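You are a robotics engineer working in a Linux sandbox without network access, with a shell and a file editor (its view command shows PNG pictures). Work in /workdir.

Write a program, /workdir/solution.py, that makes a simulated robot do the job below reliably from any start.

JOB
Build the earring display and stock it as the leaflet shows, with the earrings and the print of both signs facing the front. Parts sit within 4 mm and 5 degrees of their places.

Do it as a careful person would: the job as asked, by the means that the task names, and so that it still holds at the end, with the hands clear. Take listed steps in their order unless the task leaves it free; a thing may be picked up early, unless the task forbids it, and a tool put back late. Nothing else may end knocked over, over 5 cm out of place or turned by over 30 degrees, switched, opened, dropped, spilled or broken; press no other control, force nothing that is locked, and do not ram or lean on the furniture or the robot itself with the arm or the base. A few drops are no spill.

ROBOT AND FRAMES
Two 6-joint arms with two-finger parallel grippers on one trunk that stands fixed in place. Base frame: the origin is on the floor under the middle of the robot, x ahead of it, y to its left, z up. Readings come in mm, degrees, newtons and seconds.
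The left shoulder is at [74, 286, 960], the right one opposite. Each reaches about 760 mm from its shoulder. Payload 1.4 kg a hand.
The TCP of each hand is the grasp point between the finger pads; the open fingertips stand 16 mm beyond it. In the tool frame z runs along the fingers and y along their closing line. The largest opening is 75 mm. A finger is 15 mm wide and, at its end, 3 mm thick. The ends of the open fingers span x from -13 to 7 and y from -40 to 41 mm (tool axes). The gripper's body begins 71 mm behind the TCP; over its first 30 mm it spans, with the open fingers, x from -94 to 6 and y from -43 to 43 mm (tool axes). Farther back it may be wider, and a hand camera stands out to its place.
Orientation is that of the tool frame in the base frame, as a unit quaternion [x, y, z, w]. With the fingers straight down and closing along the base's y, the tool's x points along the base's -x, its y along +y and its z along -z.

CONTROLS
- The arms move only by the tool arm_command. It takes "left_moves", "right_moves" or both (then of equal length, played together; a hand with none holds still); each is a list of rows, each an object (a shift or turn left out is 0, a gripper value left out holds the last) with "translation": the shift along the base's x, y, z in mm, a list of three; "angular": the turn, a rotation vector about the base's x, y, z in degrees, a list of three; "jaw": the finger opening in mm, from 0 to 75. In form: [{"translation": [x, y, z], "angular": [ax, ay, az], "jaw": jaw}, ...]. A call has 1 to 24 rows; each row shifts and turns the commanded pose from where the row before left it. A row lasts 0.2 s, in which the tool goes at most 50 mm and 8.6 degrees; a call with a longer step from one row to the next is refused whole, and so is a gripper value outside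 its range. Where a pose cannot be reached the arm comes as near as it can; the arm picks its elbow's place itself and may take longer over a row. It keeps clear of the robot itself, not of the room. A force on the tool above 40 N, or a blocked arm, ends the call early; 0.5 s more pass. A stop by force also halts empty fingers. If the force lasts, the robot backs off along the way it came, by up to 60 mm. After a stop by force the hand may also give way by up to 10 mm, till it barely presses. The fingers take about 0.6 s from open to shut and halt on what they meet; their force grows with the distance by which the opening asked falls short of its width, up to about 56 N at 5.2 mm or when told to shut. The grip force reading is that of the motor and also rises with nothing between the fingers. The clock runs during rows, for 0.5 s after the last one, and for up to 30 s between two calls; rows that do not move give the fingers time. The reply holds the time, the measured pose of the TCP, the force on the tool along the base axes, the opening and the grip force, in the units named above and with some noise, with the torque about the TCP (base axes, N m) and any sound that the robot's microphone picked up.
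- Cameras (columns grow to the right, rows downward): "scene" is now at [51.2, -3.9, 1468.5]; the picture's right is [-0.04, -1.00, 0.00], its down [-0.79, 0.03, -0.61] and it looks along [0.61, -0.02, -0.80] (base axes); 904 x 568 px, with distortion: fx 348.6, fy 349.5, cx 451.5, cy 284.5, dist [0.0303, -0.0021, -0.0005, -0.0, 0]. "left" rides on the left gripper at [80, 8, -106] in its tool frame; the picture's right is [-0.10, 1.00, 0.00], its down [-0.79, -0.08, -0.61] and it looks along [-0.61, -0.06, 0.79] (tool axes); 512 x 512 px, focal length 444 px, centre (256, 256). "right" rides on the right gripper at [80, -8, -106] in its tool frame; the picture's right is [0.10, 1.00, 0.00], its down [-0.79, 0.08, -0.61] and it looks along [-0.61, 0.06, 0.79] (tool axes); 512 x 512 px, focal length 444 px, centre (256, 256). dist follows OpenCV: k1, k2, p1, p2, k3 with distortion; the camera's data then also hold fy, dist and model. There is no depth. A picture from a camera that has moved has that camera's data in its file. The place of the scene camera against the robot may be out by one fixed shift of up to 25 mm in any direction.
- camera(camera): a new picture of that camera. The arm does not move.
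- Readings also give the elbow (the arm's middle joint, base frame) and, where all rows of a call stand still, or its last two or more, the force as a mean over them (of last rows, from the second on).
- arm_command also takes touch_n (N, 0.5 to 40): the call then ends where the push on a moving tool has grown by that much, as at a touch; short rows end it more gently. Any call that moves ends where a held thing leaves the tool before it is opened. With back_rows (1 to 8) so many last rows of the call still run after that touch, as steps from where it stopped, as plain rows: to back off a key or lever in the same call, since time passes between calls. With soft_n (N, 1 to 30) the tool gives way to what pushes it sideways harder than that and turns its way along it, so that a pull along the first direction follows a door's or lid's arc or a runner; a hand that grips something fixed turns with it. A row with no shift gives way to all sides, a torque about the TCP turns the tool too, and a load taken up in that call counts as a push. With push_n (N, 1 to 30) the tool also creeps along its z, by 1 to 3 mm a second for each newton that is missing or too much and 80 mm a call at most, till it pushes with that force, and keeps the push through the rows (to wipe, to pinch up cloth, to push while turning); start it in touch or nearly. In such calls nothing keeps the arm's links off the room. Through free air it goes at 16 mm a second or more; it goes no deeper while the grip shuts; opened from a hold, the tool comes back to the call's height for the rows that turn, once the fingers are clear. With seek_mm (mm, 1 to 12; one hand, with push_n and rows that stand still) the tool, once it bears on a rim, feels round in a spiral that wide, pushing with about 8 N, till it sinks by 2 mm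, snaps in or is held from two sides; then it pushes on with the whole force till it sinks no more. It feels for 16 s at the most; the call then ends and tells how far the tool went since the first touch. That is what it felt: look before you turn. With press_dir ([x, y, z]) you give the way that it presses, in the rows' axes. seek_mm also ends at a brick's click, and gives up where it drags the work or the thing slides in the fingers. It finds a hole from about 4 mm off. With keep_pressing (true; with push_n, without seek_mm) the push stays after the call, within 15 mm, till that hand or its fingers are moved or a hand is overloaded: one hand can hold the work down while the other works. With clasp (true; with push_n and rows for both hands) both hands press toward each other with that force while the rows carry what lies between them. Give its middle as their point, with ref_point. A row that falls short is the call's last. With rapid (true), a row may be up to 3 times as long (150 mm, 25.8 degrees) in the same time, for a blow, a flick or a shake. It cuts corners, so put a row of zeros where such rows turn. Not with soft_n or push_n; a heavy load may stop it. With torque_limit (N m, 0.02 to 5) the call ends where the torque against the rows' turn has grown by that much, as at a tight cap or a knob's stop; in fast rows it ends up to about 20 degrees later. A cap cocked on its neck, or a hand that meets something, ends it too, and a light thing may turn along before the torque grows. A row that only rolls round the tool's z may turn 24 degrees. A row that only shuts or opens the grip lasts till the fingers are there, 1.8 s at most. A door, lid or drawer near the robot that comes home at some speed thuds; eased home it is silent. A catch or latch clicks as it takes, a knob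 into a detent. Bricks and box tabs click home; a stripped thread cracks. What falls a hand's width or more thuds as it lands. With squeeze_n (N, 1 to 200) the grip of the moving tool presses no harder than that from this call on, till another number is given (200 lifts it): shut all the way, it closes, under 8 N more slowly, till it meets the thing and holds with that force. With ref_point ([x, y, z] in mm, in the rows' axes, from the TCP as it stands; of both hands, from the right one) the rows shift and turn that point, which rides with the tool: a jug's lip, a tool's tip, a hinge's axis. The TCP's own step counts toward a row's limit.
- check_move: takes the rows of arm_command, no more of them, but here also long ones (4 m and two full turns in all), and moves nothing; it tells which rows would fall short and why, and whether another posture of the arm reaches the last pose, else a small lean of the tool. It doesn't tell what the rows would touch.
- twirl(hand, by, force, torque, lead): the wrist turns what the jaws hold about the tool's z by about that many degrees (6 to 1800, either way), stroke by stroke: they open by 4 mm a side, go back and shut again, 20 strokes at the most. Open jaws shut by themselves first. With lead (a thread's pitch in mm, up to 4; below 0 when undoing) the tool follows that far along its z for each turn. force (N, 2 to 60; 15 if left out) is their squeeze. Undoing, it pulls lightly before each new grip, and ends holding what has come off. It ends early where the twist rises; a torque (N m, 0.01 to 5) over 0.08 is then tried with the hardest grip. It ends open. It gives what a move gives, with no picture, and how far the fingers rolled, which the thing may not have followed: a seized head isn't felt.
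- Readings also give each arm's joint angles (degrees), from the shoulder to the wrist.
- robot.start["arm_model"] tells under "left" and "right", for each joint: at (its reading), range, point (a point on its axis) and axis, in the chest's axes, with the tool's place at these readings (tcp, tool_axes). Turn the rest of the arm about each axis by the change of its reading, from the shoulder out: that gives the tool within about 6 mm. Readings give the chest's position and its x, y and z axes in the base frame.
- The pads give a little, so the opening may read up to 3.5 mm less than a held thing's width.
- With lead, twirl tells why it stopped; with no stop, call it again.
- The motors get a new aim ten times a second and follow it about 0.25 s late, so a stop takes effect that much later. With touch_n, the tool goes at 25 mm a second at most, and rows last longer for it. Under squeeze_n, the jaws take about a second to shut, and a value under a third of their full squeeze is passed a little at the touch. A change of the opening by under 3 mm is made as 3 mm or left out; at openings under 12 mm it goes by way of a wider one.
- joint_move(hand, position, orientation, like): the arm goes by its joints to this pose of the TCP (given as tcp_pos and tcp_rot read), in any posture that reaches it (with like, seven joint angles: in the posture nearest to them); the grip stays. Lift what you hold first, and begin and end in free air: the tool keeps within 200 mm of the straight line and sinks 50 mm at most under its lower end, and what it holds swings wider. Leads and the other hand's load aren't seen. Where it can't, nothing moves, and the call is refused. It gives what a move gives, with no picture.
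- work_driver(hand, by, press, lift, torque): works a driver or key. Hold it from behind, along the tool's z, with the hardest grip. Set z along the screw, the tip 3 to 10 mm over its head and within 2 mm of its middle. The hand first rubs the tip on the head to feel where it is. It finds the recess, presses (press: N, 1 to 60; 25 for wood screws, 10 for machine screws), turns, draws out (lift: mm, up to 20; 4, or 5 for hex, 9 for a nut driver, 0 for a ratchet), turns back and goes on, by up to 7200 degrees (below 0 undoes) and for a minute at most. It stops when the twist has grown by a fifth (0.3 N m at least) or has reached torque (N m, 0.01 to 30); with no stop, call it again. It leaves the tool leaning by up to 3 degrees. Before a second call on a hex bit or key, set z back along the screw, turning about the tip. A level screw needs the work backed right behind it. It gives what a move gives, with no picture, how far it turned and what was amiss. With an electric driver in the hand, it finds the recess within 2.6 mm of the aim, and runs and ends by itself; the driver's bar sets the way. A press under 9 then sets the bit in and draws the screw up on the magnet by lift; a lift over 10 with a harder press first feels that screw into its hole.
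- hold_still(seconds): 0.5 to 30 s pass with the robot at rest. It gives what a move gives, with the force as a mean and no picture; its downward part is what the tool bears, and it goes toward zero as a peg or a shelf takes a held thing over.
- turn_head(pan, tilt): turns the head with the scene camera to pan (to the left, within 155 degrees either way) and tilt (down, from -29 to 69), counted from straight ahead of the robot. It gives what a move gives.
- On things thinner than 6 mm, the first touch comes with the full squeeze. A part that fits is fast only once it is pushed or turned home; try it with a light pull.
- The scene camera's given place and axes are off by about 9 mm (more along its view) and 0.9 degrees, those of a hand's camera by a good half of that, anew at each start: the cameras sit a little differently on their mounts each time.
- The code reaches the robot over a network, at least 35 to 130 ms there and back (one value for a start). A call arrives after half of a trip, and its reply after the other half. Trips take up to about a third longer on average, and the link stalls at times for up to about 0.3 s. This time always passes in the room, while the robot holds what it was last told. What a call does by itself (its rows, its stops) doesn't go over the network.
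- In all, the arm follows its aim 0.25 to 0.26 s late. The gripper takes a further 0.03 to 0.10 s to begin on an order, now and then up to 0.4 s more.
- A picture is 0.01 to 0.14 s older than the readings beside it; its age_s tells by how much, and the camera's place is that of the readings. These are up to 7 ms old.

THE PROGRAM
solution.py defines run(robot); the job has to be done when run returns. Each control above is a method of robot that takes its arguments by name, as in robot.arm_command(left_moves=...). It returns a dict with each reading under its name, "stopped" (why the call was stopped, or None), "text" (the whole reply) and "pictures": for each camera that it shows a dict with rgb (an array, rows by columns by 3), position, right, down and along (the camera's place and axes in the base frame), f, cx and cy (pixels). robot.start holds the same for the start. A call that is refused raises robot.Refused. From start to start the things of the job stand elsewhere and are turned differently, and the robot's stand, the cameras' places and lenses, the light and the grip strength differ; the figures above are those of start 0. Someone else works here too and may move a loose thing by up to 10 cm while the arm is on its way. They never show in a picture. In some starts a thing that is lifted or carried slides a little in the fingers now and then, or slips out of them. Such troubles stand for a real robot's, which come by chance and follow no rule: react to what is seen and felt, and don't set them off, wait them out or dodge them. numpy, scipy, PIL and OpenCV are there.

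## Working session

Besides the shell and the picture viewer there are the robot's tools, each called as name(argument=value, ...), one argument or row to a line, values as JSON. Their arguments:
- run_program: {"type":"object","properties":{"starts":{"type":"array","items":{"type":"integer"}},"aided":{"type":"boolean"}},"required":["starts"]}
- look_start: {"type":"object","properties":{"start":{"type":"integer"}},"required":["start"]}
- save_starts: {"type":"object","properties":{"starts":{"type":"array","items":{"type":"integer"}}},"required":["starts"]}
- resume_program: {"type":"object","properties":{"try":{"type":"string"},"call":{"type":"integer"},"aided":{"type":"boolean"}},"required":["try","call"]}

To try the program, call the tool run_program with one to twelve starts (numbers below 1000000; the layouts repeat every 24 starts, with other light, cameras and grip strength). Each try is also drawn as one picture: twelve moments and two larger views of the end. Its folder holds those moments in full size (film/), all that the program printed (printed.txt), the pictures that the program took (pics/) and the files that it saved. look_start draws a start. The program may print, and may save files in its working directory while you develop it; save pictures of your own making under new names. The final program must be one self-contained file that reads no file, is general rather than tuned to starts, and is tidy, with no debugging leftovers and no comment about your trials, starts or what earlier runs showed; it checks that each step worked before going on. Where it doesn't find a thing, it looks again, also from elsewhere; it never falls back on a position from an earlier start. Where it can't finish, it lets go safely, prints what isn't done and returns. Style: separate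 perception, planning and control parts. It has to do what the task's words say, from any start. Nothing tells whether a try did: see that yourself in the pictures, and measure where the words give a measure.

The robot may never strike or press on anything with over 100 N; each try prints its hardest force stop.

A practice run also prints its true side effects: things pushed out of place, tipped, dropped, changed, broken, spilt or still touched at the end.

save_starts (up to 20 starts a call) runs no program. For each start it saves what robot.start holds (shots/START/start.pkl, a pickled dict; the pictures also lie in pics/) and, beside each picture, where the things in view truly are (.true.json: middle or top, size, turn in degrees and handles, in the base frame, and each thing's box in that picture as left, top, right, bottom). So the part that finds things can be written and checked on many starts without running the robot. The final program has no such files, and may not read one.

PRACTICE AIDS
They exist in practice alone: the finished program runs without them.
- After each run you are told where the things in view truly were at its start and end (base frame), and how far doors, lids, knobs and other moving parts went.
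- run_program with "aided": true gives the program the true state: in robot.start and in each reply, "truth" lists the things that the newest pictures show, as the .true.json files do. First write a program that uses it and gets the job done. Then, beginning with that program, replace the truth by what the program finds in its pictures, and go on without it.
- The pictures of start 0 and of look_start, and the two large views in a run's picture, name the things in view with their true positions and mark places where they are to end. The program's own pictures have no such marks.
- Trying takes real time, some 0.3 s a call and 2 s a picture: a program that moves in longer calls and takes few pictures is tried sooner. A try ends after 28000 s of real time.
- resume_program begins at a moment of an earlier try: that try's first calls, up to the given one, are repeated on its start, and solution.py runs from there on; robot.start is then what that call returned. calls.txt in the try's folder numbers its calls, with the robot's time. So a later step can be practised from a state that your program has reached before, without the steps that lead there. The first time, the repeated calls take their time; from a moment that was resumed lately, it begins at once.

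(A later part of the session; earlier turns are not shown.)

View /tmp/s.png

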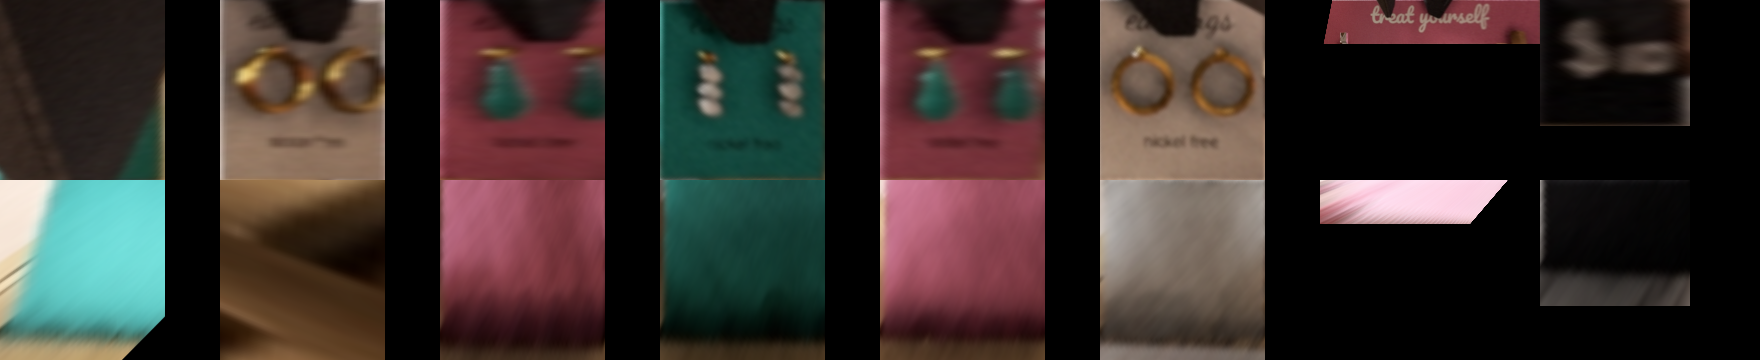

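```bash
cd /workdir/dev; wc -l src/*; cat src/a_geometry* src/b_models* src/c_belief*
```

```text
   112 src/a_geometry.py
   298 src/b_models.py
   195 src/c_belief.py
   282 src/d_vision.py
   171 src/e_survey.py
   244 src/f_planning.py
   131 src/f_seats.py
   187 src/f_workplace.py
   191 src/g_control.py
   371 src/h_skills.py
   134 src/i_sliding.py
   179 src/j_job.py
  2495 total
"""Builds the earring display and stocks it as the leaflet shows.

Lengths are in mm and angles in degrees.  A pose is a 4 x 4 matrix; a small change of a pose
is six numbers (shift, rotation vector) in the pose's own axes.
"""
import contextlib
import functools
import itertools

import cv2
import numpy as np
from scipy.spatial.distance import cdist
from scipy.spatial.transform import Rotation

X, Y, Z = np.eye(3)
RAD = np.pi / 180
RANDOM = np.random.default_rng(0)


class Setback(Exception):
    """A step did not work out; it may be tried again."""


class Blocked(Setback):
    """An arm has stopped because it lagged too far behind its aim."""


# ======================================================================================
# Geometry
# ======================================================================================

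def pose(place=(0, 0, 0), axes=None):
    T = np.eye(4)
    T[:3, 3] = place
    if axes is not None:
        T[:3, :3] = axes
    return T


def shift(x=0, y=0, z=0):
    return pose((x, y, z))


def turn(axis, angle):
    return nudge(np.r_[0, 0, 0, np.multiply(axis, angle)])


def nudge(change):
    return pose(change[:3], Rotation.from_rotvec(change[3:], degrees=True).as_matrix())


def turn_about(point, axis, angle):
    return pose(point) @ turn(axis, angle) @ pose(-np.asarray(point))


def inverse(T):
    return np.linalg.inv(T)


def gap(A, B):
    """The change that takes pose A to pose B."""
    D = inverse(A) @ B
    return np.r_[D[:3, 3], Rotation.from_matrix(D[:3, :3]).as_rotvec(degrees=True)]


def between(A, B, steps):
    """Poses on the straight way from A to B, without A itself."""
    return np.array([A @ nudge(gap(A, B) * k / steps) for k in range(1, steps + 1)])


def carry(T, points):
    """Points taken through a pose, or through each of many poses."""
    if T.ndim == 2:
        return points @ T[:3, :3].T + T[:3, 3]
    return points @ np.swapaxes(T[..., :3, :3], -1, -2) + T[..., None, :3, 3]


def transfer(T):
    """Turns a small change of some pose P into the same change, told in the pose P @ T."""
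    M = np.zeros((6, 6))
    M[:3, :3] = M[3:, 3:] = T[:3, :3].T
    M[:3, 3:] = T[:3, :3].T @ np.cross(np.eye(3), T[:3, 3]).T * RAD
    return M


def flat(spots, z=0):
    """The pose of a thing that lies flat, for one or many spots (x, y, yaw)."""
    x, y, yaw = np.moveaxis(np.asarray(spots, float), -1, 0)
    T = np.tile(shift(z=z), x.shape + (1, 1))
    cos, sin = np.cos(yaw * RAD), np.sin(yaw * RAD)
    T[..., 0, 0], T[..., 0, 1], T[..., 0, 3], T[..., 1, 0], T[..., 1, 1], T[..., 1, 3] = cos, -sin, x, sin, cos, y
    return T


def spot_of(T):
    return np.array([T[0, 3], T[1, 3], np.degrees(np.arctan2(T[1, 0], T[0, 0]))])


def wrap(angle, period=360):
    return (angle + period / 2) % period - period / 2


def length(vectors):
    return np.linalg.norm(vectors, axis=-1)


def grid(*spans):
    return np.array(list(itertools.product(*spans)), float)


def dots(a, b, pitch):
    return np.linspace(a, b, int(np.ceil(length(np.subtract(b, a)) / pitch)) + 1)
# ======================================================================================
# Model of the robot
# ======================================================================================
# Joints: heading, shoulder, elbow, wrist pitch, wrist yaw, roll.

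HANDS = ('left', 'right')
SIGN = {'left': 1, 'right': -1}
OTHER = {'left': 'right', 'right': 'left'}
ROOT = {hand: np.array([60., 300 * SIGN[hand], 960]) for hand in HANDS}
SHOULDER_OUT, UPPER_ARM, FOREARM, WRIST, ELBOW_SET = 20., 264., 252.24, 74., 13.76
HUB = np.array([-44., 0, -166.3])
JOINT_LOW = np.array([-110, -80, 24, -87, -87, -117.])
JOINT_HIGH = np.array([110, 115, 168, 87, 87, 117.])
PARKED = {'left': np.array([52, -9, 107, 72, 0, 0.]), 'right': np.array([-22, -18, 112, 76, 0, 0.])}
MOUNT = {'left': nudge([79.6, 7.7, -106.2, -28.43, -31.34, 91.76]),
         'right': nudge([79.6, -7.7, -106.2, -30.57, -27.72, 81.08])}
FOCAL, PIXELS = 444.4, 512
TIP = 15.
WIDE_OPEN = 75.


def arm_links(hand, q):
    """Tool pose, and the shoulder, elbow, wrist and wrist motor, for one or many postures."""
    heading, shoulder, elbow, pitch, yaw, roll = np.moveaxis(np.radians(q), -1, 0)[..., None]
    out = np.cos(heading) * X + np.sin(heading) * Y
    side = np.cos(heading) * Y - np.sin(heading) * X

    def lean(angle):
        return np.sin(angle) * out + np.cos(angle) * Z

    at_shoulder = ROOT[hand] + SHOULDER_OUT * out
    at_elbow = at_shoulder + UPPER_ARM * lean(shoulder)
    at_wrist = at_elbow + FOREARM * lean(shoulder + elbow - ELBOW_SET * RAD)
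    link, inward = lean(shoulder + elbow + pitch), lean(shoulder + elbow + pitch + np.pi / 2)
    hub = at_wrist + WRIST * link
    z = np.cos(yaw) * link + np.sin(yaw) * side
    across = np.cos(yaw) * side - np.sin(yaw) * link
    x = np.cos(roll) * inward + np.sin(roll) * across
    y = np.cos(roll) * across - np.sin(roll) * inward
    T = np.zeros(x.shape[:-1] + (4, 4))
    T[..., :3, :] = np.stack([x, y, z, hub - HUB[0] * x - HUB[2] * z], -1)
    T[..., 3, 3] = 1
    return T, at_shoulder, at_elbow, at_wrist, hub - 68 * inward


def tool_pose(hand, q):
    return arm_links(hand, q)[0]


def joints_for(hand, T):
    """The posture for one or many tool poses; the elbow goes below its range if out of reach."""
    x, z = T[..., :3, 0], T[..., :3, 2]
    hub = T[..., :3, 3] + T[..., :3, :3] @ HUB - ROOT[hand]
    heading = np.arctan2(hub[..., 1], hub[..., 0])[..., None]
    out = np.cos(heading) * X + np.sin(heading) * Y
    side = np.cos(heading) * Y - np.sin(heading) * X
    pitch = np.arctan2((z * out).sum(-1), z[..., 2]) % (2 * np.pi)
    yaw = np.arcsin(np.clip((z * side).sum(-1), -1, 1))
    r = (hub * out).sum(-1) - WRIST * np.sin(pitch) - SHOULDER_OUT
    h = hub[..., 2] - WRIST * np.cos(pitch)
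    cosine = (r * r + h * h - UPPER_ARM ** 2 - FOREARM ** 2) / (2 * UPPER_ARM * FOREARM)
    bend = np.arccos(np.clip(cosine, -1, 1)) - np.maximum(cosine - 1, 0)
    shoulder = np.arctan2(r, h) - np.arctan2(FOREARM * np.sin(bend), UPPER_ARM + FOREARM * np.cos(bend))
    elbow = bend + ELBOW_SET * RAD
    inward = np.cos(pitch)[..., None] * out - np.sin(pitch)[..., None] * Z
    roll = np.arctan2((x * np.cross(z, inward)).sum(-1), (x * inward).sum(-1))
    return np.degrees(np.stack([heading[..., 0], shoulder, elbow, pitch - shoulder - elbow, yaw, roll], -1))


def joint_slack(q):
    return np.minimum(q - JOINT_LOW, JOINT_HIGH - q).min(-1)


def jacobian(hand, q):
    """Change of the tool pose for one degree of each joint."""
    T = tool_pose(hand, np.vstack([q, q + 1e-3 * np.eye(6)]))
    D = inverse(T[0]) @ T[1:]
    return np.vstack([D[:, :3, 3].T, np.array([D[:, 2, 1], D[:, 0, 2], D[:, 1, 0]]) / RAD]) * 1e3


def leverage(hand, q, point):
    """The joint torques, in N mm, for a force at a point and a torque."""
    T, J = tool_pose(hand, q), jacobian(hand, q)
    turning = (T[:3, :3] @ J[3:]).T
    return np.c_[(T[:3, :3] @ J[:3]).T / RAD + np.cross(turning, point - T[:3, 3]), turning]


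def sag(hand, q):
    """How far the links give under their own weight, which the motors do not read."""
    T, _, elbow, wrist, _ = arm_links(hand, q)
    out = np.stack([np.cos(q[..., 0] * RAD), np.sin(q[..., 0] * RAD)], -1)
    palm = T[..., :3, 3] + T[..., :3, :3] @ [-28, 0, -119]
    r = [((p - ROOT[hand])[..., :2] * out).sum(-1) for p in (elbow, wrist, palm)]
    give = np.zeros(q.shape)
    give[..., 1] = 6e-4 * (1.2 * r[0] + .9 * r[1] + r[2])
    give[..., 3] = 4e-3 * (r[2] - r[1])
    return give


# A finger in tool axes, y counted outward from its pad: rows of (z, x from, x to, thickness).
FINGER = np.array([[15, -5.5, 6.5, 2.7], [-13, -31, 6.5, 7.5], [-52, -91, 6.5, 24], [-68, -93, 7, 28]])
PALM = grid((-84, 3), (-43, 43), (-90, -55))


def finger_points():
    points = []
    for a, b in zip(FINGER, FINGER[1:]):
        for z, x0, x1, thick in dots(a, b, 6 if a[0] > 0 else 13)[int(a[0] < 0):]:
            points += [(x0, 0, z), (x1, 0, z), *dots((x0, thick, z), (x1, thick, z), 11)]
    return np.array(points)


FINGER_POINTS = finger_points()
HAND_BALLS = np.array([*[(x, y, -78, 14) for x in (-73, -54, -35, -15) for y in (-32, -11, 11, 32)],
                       *[(-44, 0, z, 31) for z in range(-105, -200, -18)], (-83, 0, -100, 19),
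                       *[(x, 0, -128, 9) for x in range(-5, 80, 12)], (88, 0, -117, 25)], float)


def finger_pair(points, opening):
    outward = points + (0, opening / 2, 0)
    return [outward, outward * (1, -1, 1)]


def arm_balls(hand, q):
    """Centres and radii of balls that cover the links behind the hand."""
    _, shoulder, elbow, wrist, motor = arm_links(hand, q)
    centres = [motor, *np.linspace(wrist, elbow, 7), *np.linspace(elbow, shoulder, 5)[1:]]
    return np.stack(centres, -2), np.array([46, 45, 36, 36, 38, 40, 44, 52, 44, 44, 46, 55.])


def hand_cloud(tool, opening):
    """Centres and radii of balls that stand for the hand."""
    fingers = np.vstack(finger_pair(FINGER_POINTS, opening))
    return carry(tool, np.vstack([fingers, HAND_BALLS[:, :3]])), np.r_[np.zeros(len(fingers)), HAND_BALLS[:, 3]]


def arm_cloud(hand, q, opening):
    (points, radii), (links, link_radii) = hand_cloud(tool_pose(hand, q), opening), arm_balls(hand, q)
    return np.concatenate([points, links], -2), np.r_[radii, link_radii]


def hand_hulls(opening):
    """Convex pieces, in tool axes, of the fingers and the palm."""
    rings = [grid((x0, x1), (0, thick), (z,)) for z, x0, x1, thick in FINGER]
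    return [PALM] + [hull for a, b in zip(rings, rings[1:]) for hull in finger_pair(np.vstack([a, b]), opening)]


# ======================================================================================
# Models of the parts
# ======================================================================================
# A part's origin is the middle of its underside; x runs to the viewer's right, y to the back.

class Shape:
    """Boxes for clearance and occlusion, and dots along the edges that a camera can see."""

    def __init__(self, boxes, edges):
        self.low, self.high = np.array(boxes, float).transpose(1, 0, 2)
        self.bounds = np.array([self.low.min(0), self.high.max(0)])
        self.middle, self.size = self.bounds.mean(0), self.bounds[1] - self.bounds[0]
        rows = []
        for number, (a, b, face, other_face, rim) in enumerate(edges):
            if other_face[2] > face[2]:
                face, other_face = other_face, face
            count = max(1, round(length(b - a) / (3 if length(b - a) < 80 else 4.5) - .5))
            rows += [np.r_[point, (b - a) / length(b - a), face, other_face, rim, number]
                     for point in np.linspace(a, b, count + 2)[1:-1]]
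        rows = np.reshape(rows, (-1, 14))
        self.points, self.tangent, self.face, self.other_face = np.split(rows[:, :12], 4, axis=1)
        self.rim, self.edge = rows[:, 12] > 0, rows[:, 13].astype(int)

    def hides(self, eye, points):
        ray = (points - eye)[:, None] + 1e-9
        a, b = (self.low - eye) / ray, (self.high - eye) / ray
        enter, leave = np.minimum(a, b).max(2), np.maximum(a, b).min(2)
        return ((enter < leave) & (enter < 1) & (leave > 0)).any(1)

    def footprint(self, pitch=1000):
        ring = grid(*self.bounds.T[:2], (0,))[[0, 1, 3, 2, 0]]
        return np.vstack([dots(a, b, pitch)[1:] for a, b in zip(ring, ring[1:])])

    def distance(self, points):
        beyond = np.maximum(self.low - points[:, None], points[:, None] - self.high)
        return (length(np.maximum(beyond, 0)) + np.minimum(beyond.max(2), 0)).min(1)


def box_edges(low, high):
    edges, span, axes = [], np.array([low, high], float), np.eye(3)
    for k, a, b in itertools.product(range(3), (0, 1), (0, 1)):
        i, j = (k + 1) % 3, (k + 2) % 3
        ends = span.copy()
        ends[:, i], ends[:, j] = span[a, i], span[b, j]
        edges.append((*ends, axes[i] * (2 * a - 1), axes[j] * (2 * b - 1), False))
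    return edges


def rim_edges(middle, width, depth, up=Z):
    edges = []
    for (normal, along, a, b), way in itertools.product(((X, Y, width, depth), (Y, X, depth, width)), (-1, 1)):
        centre = middle + way * normal * a / 2
        edges.append((centre - along * b / 2, centre + along * b / 2, up, -way * normal, True))
    return edges


def block(width, depth, height, slots=()):
    box = (-width / 2, -depth / 2, 0), (width / 2, depth / 2, height)
    rims = [edge for x, y, w, d in slots for edge in rim_edges(np.array([x, y, height]), w, d)]
    return Shape([box], box_edges(*box) + rims)


def plate_edges(outline, half):
    """The edges of a plate whose outline runs clockwise as seen from the side that 'half', half its thickness, points to."""
    across, ways = half / length(half), np.roll(outline, -1, 0) - outline
    normals = np.cross(across, ways / length(ways)[:, None])
    edges = []
    for k, point in enumerate(outline):
        edges += [(point + way * half, point + ways[k] + way * half, normals[k], way * across, False) for way in (1, -1)]
        if np.cross(ways[k - 1], ways[k]) @ across < 0:
            edges.append((point - half, point + half, normals[k - 1], normals[k], False))
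    return edges


SIDE_X, SIDE_Y, PRICE_Y, CARD_X = 85., 17., -80., 37.
STEP_FRONT = (-72, -29.4, 13.1, 53.1)
STEP_TOP = (31.8, 73.8, 115.8)
TENON_Y, TENON_LENGTH, TENON_HEIGHT = (-52, -9.6, 32.8), 14.8, 12.
NOTCH_Y, NOTCH_WIDTH, NOTCH_FLOOR, POST_TOP = 63.3, 6.5, 199.5, 215.
HALVING_WIDTH, HALVING_DEPTH = 8., 12.


def stepped_side():
    outline, boxes = [(-72, 0)], []
    for front, back, top, middle in zip(STEP_FRONT, STEP_FRONT[1:], STEP_TOP, TENON_Y):
        a, b, tip = middle - TENON_LENGTH / 2, middle + TENON_LENGTH / 2, top + TENON_HEIGHT
        outline += [(front, top), (a, top), (a, tip), (b, tip), (b, top), (back, top)]
        boxes += [((-3, front, 0), (3, 72, top)), ((-3, a, top), (3, b, tip))]
    front, a, b = STEP_FRONT[3], NOTCH_Y - NOTCH_WIDTH / 2, NOTCH_Y + NOTCH_WIDTH / 2
    outline += [(front, POST_TOP), (a, POST_TOP), (a, NOTCH_FLOOR), (b, NOTCH_FLOOR), (b, POST_TOP),
                (72, POST_TOP), (72, 0)]
    boxes += [((-3, front, 0), (3, 72, NOTCH_FLOOR)), ((-3, front, 0), (3, a, POST_TOP)),
              ((-3, b, 0), (3, 72, POST_TOP))]
    return Shape(boxes, plate_edges(np.c_[np.zeros(len(outline)), outline], 3 * X))


def header_sign():
    a, b, outline = SIDE_X - HALVING_WIDTH / 2, SIDE_X + HALVING_WIDTH / 2, []
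    for x0, x1 in ((-b, -a), (a, b)):
        outline += [(x0, 0), (x0, HALVING_DEPTH), (x1, HALVING_DEPTH), (x1, 0)]
    outline += [(110, 0), (110, 44), (-110, 44), (-110, 0)]
    boxes = [((x0, -2.5, z), (x1, 2.5, 44)) for x0, x1, z in ((-110, 110, HALVING_DEPTH), (-110, -b, 0), (-a, a, 0), (b, 110, 0))]
    return Shape(boxes, plate_edges(np.insert(outline, 1, 0, axis=1), 2.5 * Y))


# Slots as (x, y, width, depth).
SLOTS = {'base': [(-SIDE_X, SIDE_Y, 7, 146), (SIDE_X, SIDE_Y, 7, 146), (0, PRICE_Y, 52, 3)],
         'shelf': [(-SIDE_X, 0, 7, 17), (SIDE_X, 0, 7, 17), (-CARD_X, 0, 57, 3), (CARD_X, 0, 57, 3)]}
SHAPES = {
    'base': block(230, 200, 20, SLOTS['base']),
    'side': stepped_side(),
    'shelf': block(200, 36, 12, SLOTS['shelf']),
    'card': block(55, 2, 60),
    'price': block(50, 2, 42),
    'header': header_sign(),
    'side rest': block(130, 165, 14),
    'card rest': block(260, 250, 18),
}

# How the parts come: name, rest, and place in that rest.
SUPPLY = [('side 1', 'side rest', shift(-40, 0, 4)), ('side 2', 'side rest', shift(40, 0, 4)),
          *[(f'card {3 * row + column + 1}', 'card rest', shift(87 * (column - 1), 70 * row - 105.5, 4))
            for row in range(2) for column in range(3)],
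          ('price', 'card rest', shift(0, 35, 4)), ('header', 'card rest', shift(0, 105.5, 4))]
SIDES, SHELVES, CARDS = ([f'{kind} {k + 1}' for k in range(count)] for kind, count in (('side', 2), ('shelf', 3), ('card', 6)))
# The leaflet's cards, left and right, from the bottom shelf up.
STOCK = (('pink', 'teal'), ('white', 'pink'), ('teal', 'white'))
SLOT_DEPTH = {'side': 12., 'price': 12., 'card': 9.}
CARD_LEAN, LEAN_BIAS = 6., .6


def kind_of(name):
    return name.rstrip(' 0123456789')


def shape_of(name):
    return SHAPES[kind_of(name)]


def thickness_of(name):
    return shape_of(name).size[:2].min()


def apart(name, spots, other, other_spot):
    """The widest gap, seen from above, between a thing at many spots and another thing; below zero if they overlap."""
    def one_way(box, visitor, T):
        points = carry(T, shape_of(visitor).footprint())[..., :2]
        return (np.maximum(points.min(-2), -points.max(-2)) - shape_of(box).size[:2] / 2).max(-1)

    return np.maximum(one_way(other, name, inverse(flat(other_spot)) @ flat(spots)),
                      one_way(name, other, flat(spots * (0, 0, -1)) @ flat((other_spot - spots * (1, 1, 0)))))
# ======================================================================================
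# Perception: what is believed about the robot and the things
# ======================================================================================

JOINT_OFFSET_SPREAD = np.array([.9, .9, 1.4, 2.2, 1.8, 2.3])
TOOL_SPREAD = np.array([1.3, 1.3, 1.3, .25, .25, .25])
MOUNT_SPREAD = np.array([4, 4, 4, .3, .3, .3])
BACKLASH = np.array([.1, 0, 0, 0, .05, .05])
PLAY = np.array([.13, .07, .07, .15, .15, .2])
FLEX = np.array([.06, .06, .08, .5, .5, .5]) / 1000
FORCE_SPREAD = np.array([1.2, 1.2, 2.5])
SCENE_SPREAD = np.array([12, 12, 14, .7, .7, .7])
BENCH_HEIGHT, BENCH_SPREAD = 740., 6.


def lying(place, yaw):
    """Spread of a thing that lies flat on the table."""
    return np.array([place, place, .03, .01, .01, yaw])


# How much each kind of part moves in its seat when the display is touched.
SHIFTINESS = {'base': lying(.15, .05), 'side': [.15, .3, .05, .05, .5, .1], 'shelf': [.4, .4, .1, .2, .05, .15],
              'card': [.2, .1, .05, .7, .05, .1], 'price': [.1, .1, .05, .3, .05, .1], 'header': [.5, .3, .1, .5, .05, .1]}


class Belief:
    """A tree of poses with one joint Gaussian error (an extended Kalman filter).

    The six numbers of '<hand> arm' are the offsets of its joint readings.  '<hand>' is the
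    tool, whose own small error fades as the arm moves, and '<hand> camera' rides on it.
    """

    def __init__(self):
        self.parent, self.local, self.rows = {}, {}, {}
        self.cov = np.zeros((0, 0))
        self.read, self.offset, self.lost_motion, self.opening = {}, {}, {}, {}
        self.put('table', None, shift(z=BENCH_HEIGHT), [0, 0, BENCH_SPREAD, 0, 0, 0])
        self.put('head', None, np.eye(4), np.zeros(6))
        self.put('scene camera', 'head', np.eye(4), SCENE_SPREAD)
        for hand in HANDS:
            self.offset[hand], self.lost_motion[hand] = np.zeros(6), np.zeros(6)
            self.put(f'{hand} arm', None, np.eye(4), JOINT_OFFSET_SPREAD)
            self.put(hand, f'{hand} arm', np.eye(4), TOOL_SPREAD)
            self.put(f'{hand} camera', hand, MOUNT[hand], MOUNT_SPREAD)

    def copy(self):
        twin = object.__new__(Belief)
        twin.__dict__ = {key: value.copy() for key, value in self.__dict__.items()}
        return twin

    def adopt(self, other):
        self.__dict__ = other.__dict__

    def things(self):
        return [name for name in self.parent if kind_of(name) in SHAPES]

    def riders(self, name):
        """Everything that stands in, or is held by, the named thing or hand."""
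        direct = [other for other in self.things() if self.parent[other] == name]
        return direct + [rider for other in direct for rider in self.riders(other)]

    def family(self, name):
        """The thing that stands on the table or is in a hand, with all that rides on it."""
        while self.parent[name] not in ('table', *HANDS):
            name = self.parent[name]
        return [name] + self.riders(name)

    def true_joints(self, hand):
        q = self.read[hand]
        return q + self.offset[hand] + sag(hand, q) + self.lost_motion[hand]

    def as_read(self, hand, q):
        return q - self.offset[hand] - sag(hand, q)

    def world(self, name):
        if name.endswith(' arm'):
            return tool_pose(name[:-4], self.true_joints(name[:-4]))
        parent = self.parent[name]
        return self.world(parent) @ self.local[name] if parent else self.local[name]

    def spot(self, name):
        return spot_of(self.world(name))

    def on_table(self, spots):
        return flat(spots, self.local['table'][2, 3])

    def relative(self, name, frame):
        return inverse(self.world(frame)) @ self.world(name)

    def sensitivity(self, name, frame=None):
        """How the pose, absolute or against a frame, changes with the whole state."""
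        if frame:
            return self.sensitivity(name) - transfer(self.relative(name, frame)) @ self.sensitivity(frame)
        parent = self.parent[name]
        J = transfer(self.local[name]) @ self.sensitivity(parent) if parent else np.zeros((6, len(self.cov)))
        J[:, self.rows[name]] = jacobian(name[:-4], self.true_joints(name[:-4])) if name.endswith(' arm') \
            else np.eye(6)
        return J

    def spread(self, name, frame=None):
        J = self.sensitivity(name, frame)
        return np.sqrt(np.einsum('ij,jk,ik->i', J, self.cov, J).clip(0))

    def put(self, name, parent, local, spread):
        """Sets a pose afresh, forgetting what was known of it."""
        if name not in self.rows:
            self.rows[name] = slice(len(self.cov), len(self.cov) + 6)
            self.cov = np.pad(self.cov, (0, 6))
        self.parent[name], self.local[name] = parent, local
        self.cov[self.rows[name]] = self.cov[:, self.rows[name]] = 0
        self.loosen(name, spread)

    def loosen(self, name, spread, about=(0, 0, 0)):
        """Allows for a thing having shifted, and turned about a point of its own."""
        root = transfer(inverse(pose(about))) * spread
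        self.cov[self.rows[name], self.rows[name]] += root @ root.T

    def allow_slip(self, name, amount):
        """Allows for a held thing having slid and turned between the pads."""
        across = X if kind_of(name) == 'side' else Y
        self.loosen(name, amount * np.r_[.6 - .55 * across, .1 + 1.2 * across], inverse(self.local[name])[:3, 3])

    def loosen_together(self, changes):
        """Allows for several things having made these changes in step."""
        change = np.zeros(len(self.cov))
        for name, own in changes.items():
            change[self.rows[name]] = own
        self.cov += np.outer(change, change)

    def strain(self, hand, point):
        """Allows for the arm having bent under a change of the force at a point."""
        bending = FLEX[:, None] * leverage(hand, self.true_joints(hand), point)[:, :3] * FORCE_SPREAD
        self.loosen_joints(hand, np.c_[bending, np.diag(PLAY)])
        self.loosen(hand, .3 * TOOL_SPREAD)

    def loosen_joints(self, hand, changes):
        root = jacobian(hand, self.true_joints(hand)) @ changes
        self.cov[self.rows[hand], self.rows[hand]] += root @ root.T

    def hand_over(self, name, parent):
        """Hangs a thing on another parent without moving it."""
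        F = np.eye(len(self.cov))
        F[self.rows[name]] = self.sensitivity(name, parent)
        self.local[name], self.parent[name] = self.relative(name, parent), parent
        self.cov = F @ self.cov @ F.T

    def moved(self, name, spot):
        """The belief as it would be with a thing lying elsewhere."""
        twin = self.copy()
        twin.parent[name], twin.local[name] = 'table', flat(spot)
        return twin

    def swap_ends(self, name):
        """Calls the other end of a symmetrical thing its right one."""
        signs = np.ones(len(self.cov))
        signs[self.rows[name]] = -1, -1, 1, -1, -1, 1
        self.local[name], self.cov = self.local[name] @ turn(Z, 180), self.cov * np.outer(signs, signs)

    def set_joints(self, hand, q):
        step = q - self.read.get(hand, q)
        self.read[hand] = q
        self.lost_motion[hand] = np.clip(self.lost_motion[hand] - step, -BACKLASH, BACKLASH)
        moved = max(0, length(step) - .1)
        keep = np.exp(-moved / 40 - .03 * min(moved, 1))
        self.local[hand] = nudge(keep * gap(np.eye(4), self.local[hand]))
        self.cov[self.rows[hand]] *= keep
        self.cov[:, self.rows[hand]] *= keep
        self.loosen(hand, TOOL_SPREAD * np.sqrt(1 - keep ** 2))
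        self.loosen_joints(hand, np.diag(keep * np.minimum(np.abs(step), PLAY)))

    def changed(self, change):
        twin = self.copy()
        for name, rows in self.rows.items():
            if name.endswith(' arm'):
                twin.offset[name[:-4]] = self.offset[name[:-4]] + change[rows]
            elif np.abs(change[rows]).max() > 1e-6:
                twin.local[name] = self.local[name] @ nudge(change[rows])
        return twin

    def cov_root(self):
        values, vectors = np.linalg.eigh(self.cov)
        return (vectors * np.sqrt(values.clip(0)))[:, values > 1e-7]

    def sighted(self, name, spot, camera):
        """Takes in that a camera sees a thing lie at a spot; that spot shares in the camera's error."""
        self.put(name, 'table', flat(spot), lying(100, 20))
        eye = self.relative(camera, name)[:3, 3]
        J = self.sensitivity(name, camera)
        self.take_in(np.vstack([J[:2] - np.outer(eye[:2] / eye[2], J[2]), J[5]]), np.zeros(3), (3, 3, 1.4))

    def take_in(self, J, surprise, spread):
        """Takes in measurements that change by J with the state and are off what was believed by a surprise."""
        gain = np.linalg.solve(J @ self.cov @ J.T + np.diag(np.square(spread)), J @ self.cov).T
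        self.cov = self.cov - gain @ J @ self.cov
        self.adopt(self.changed(gain @ surprise))
```

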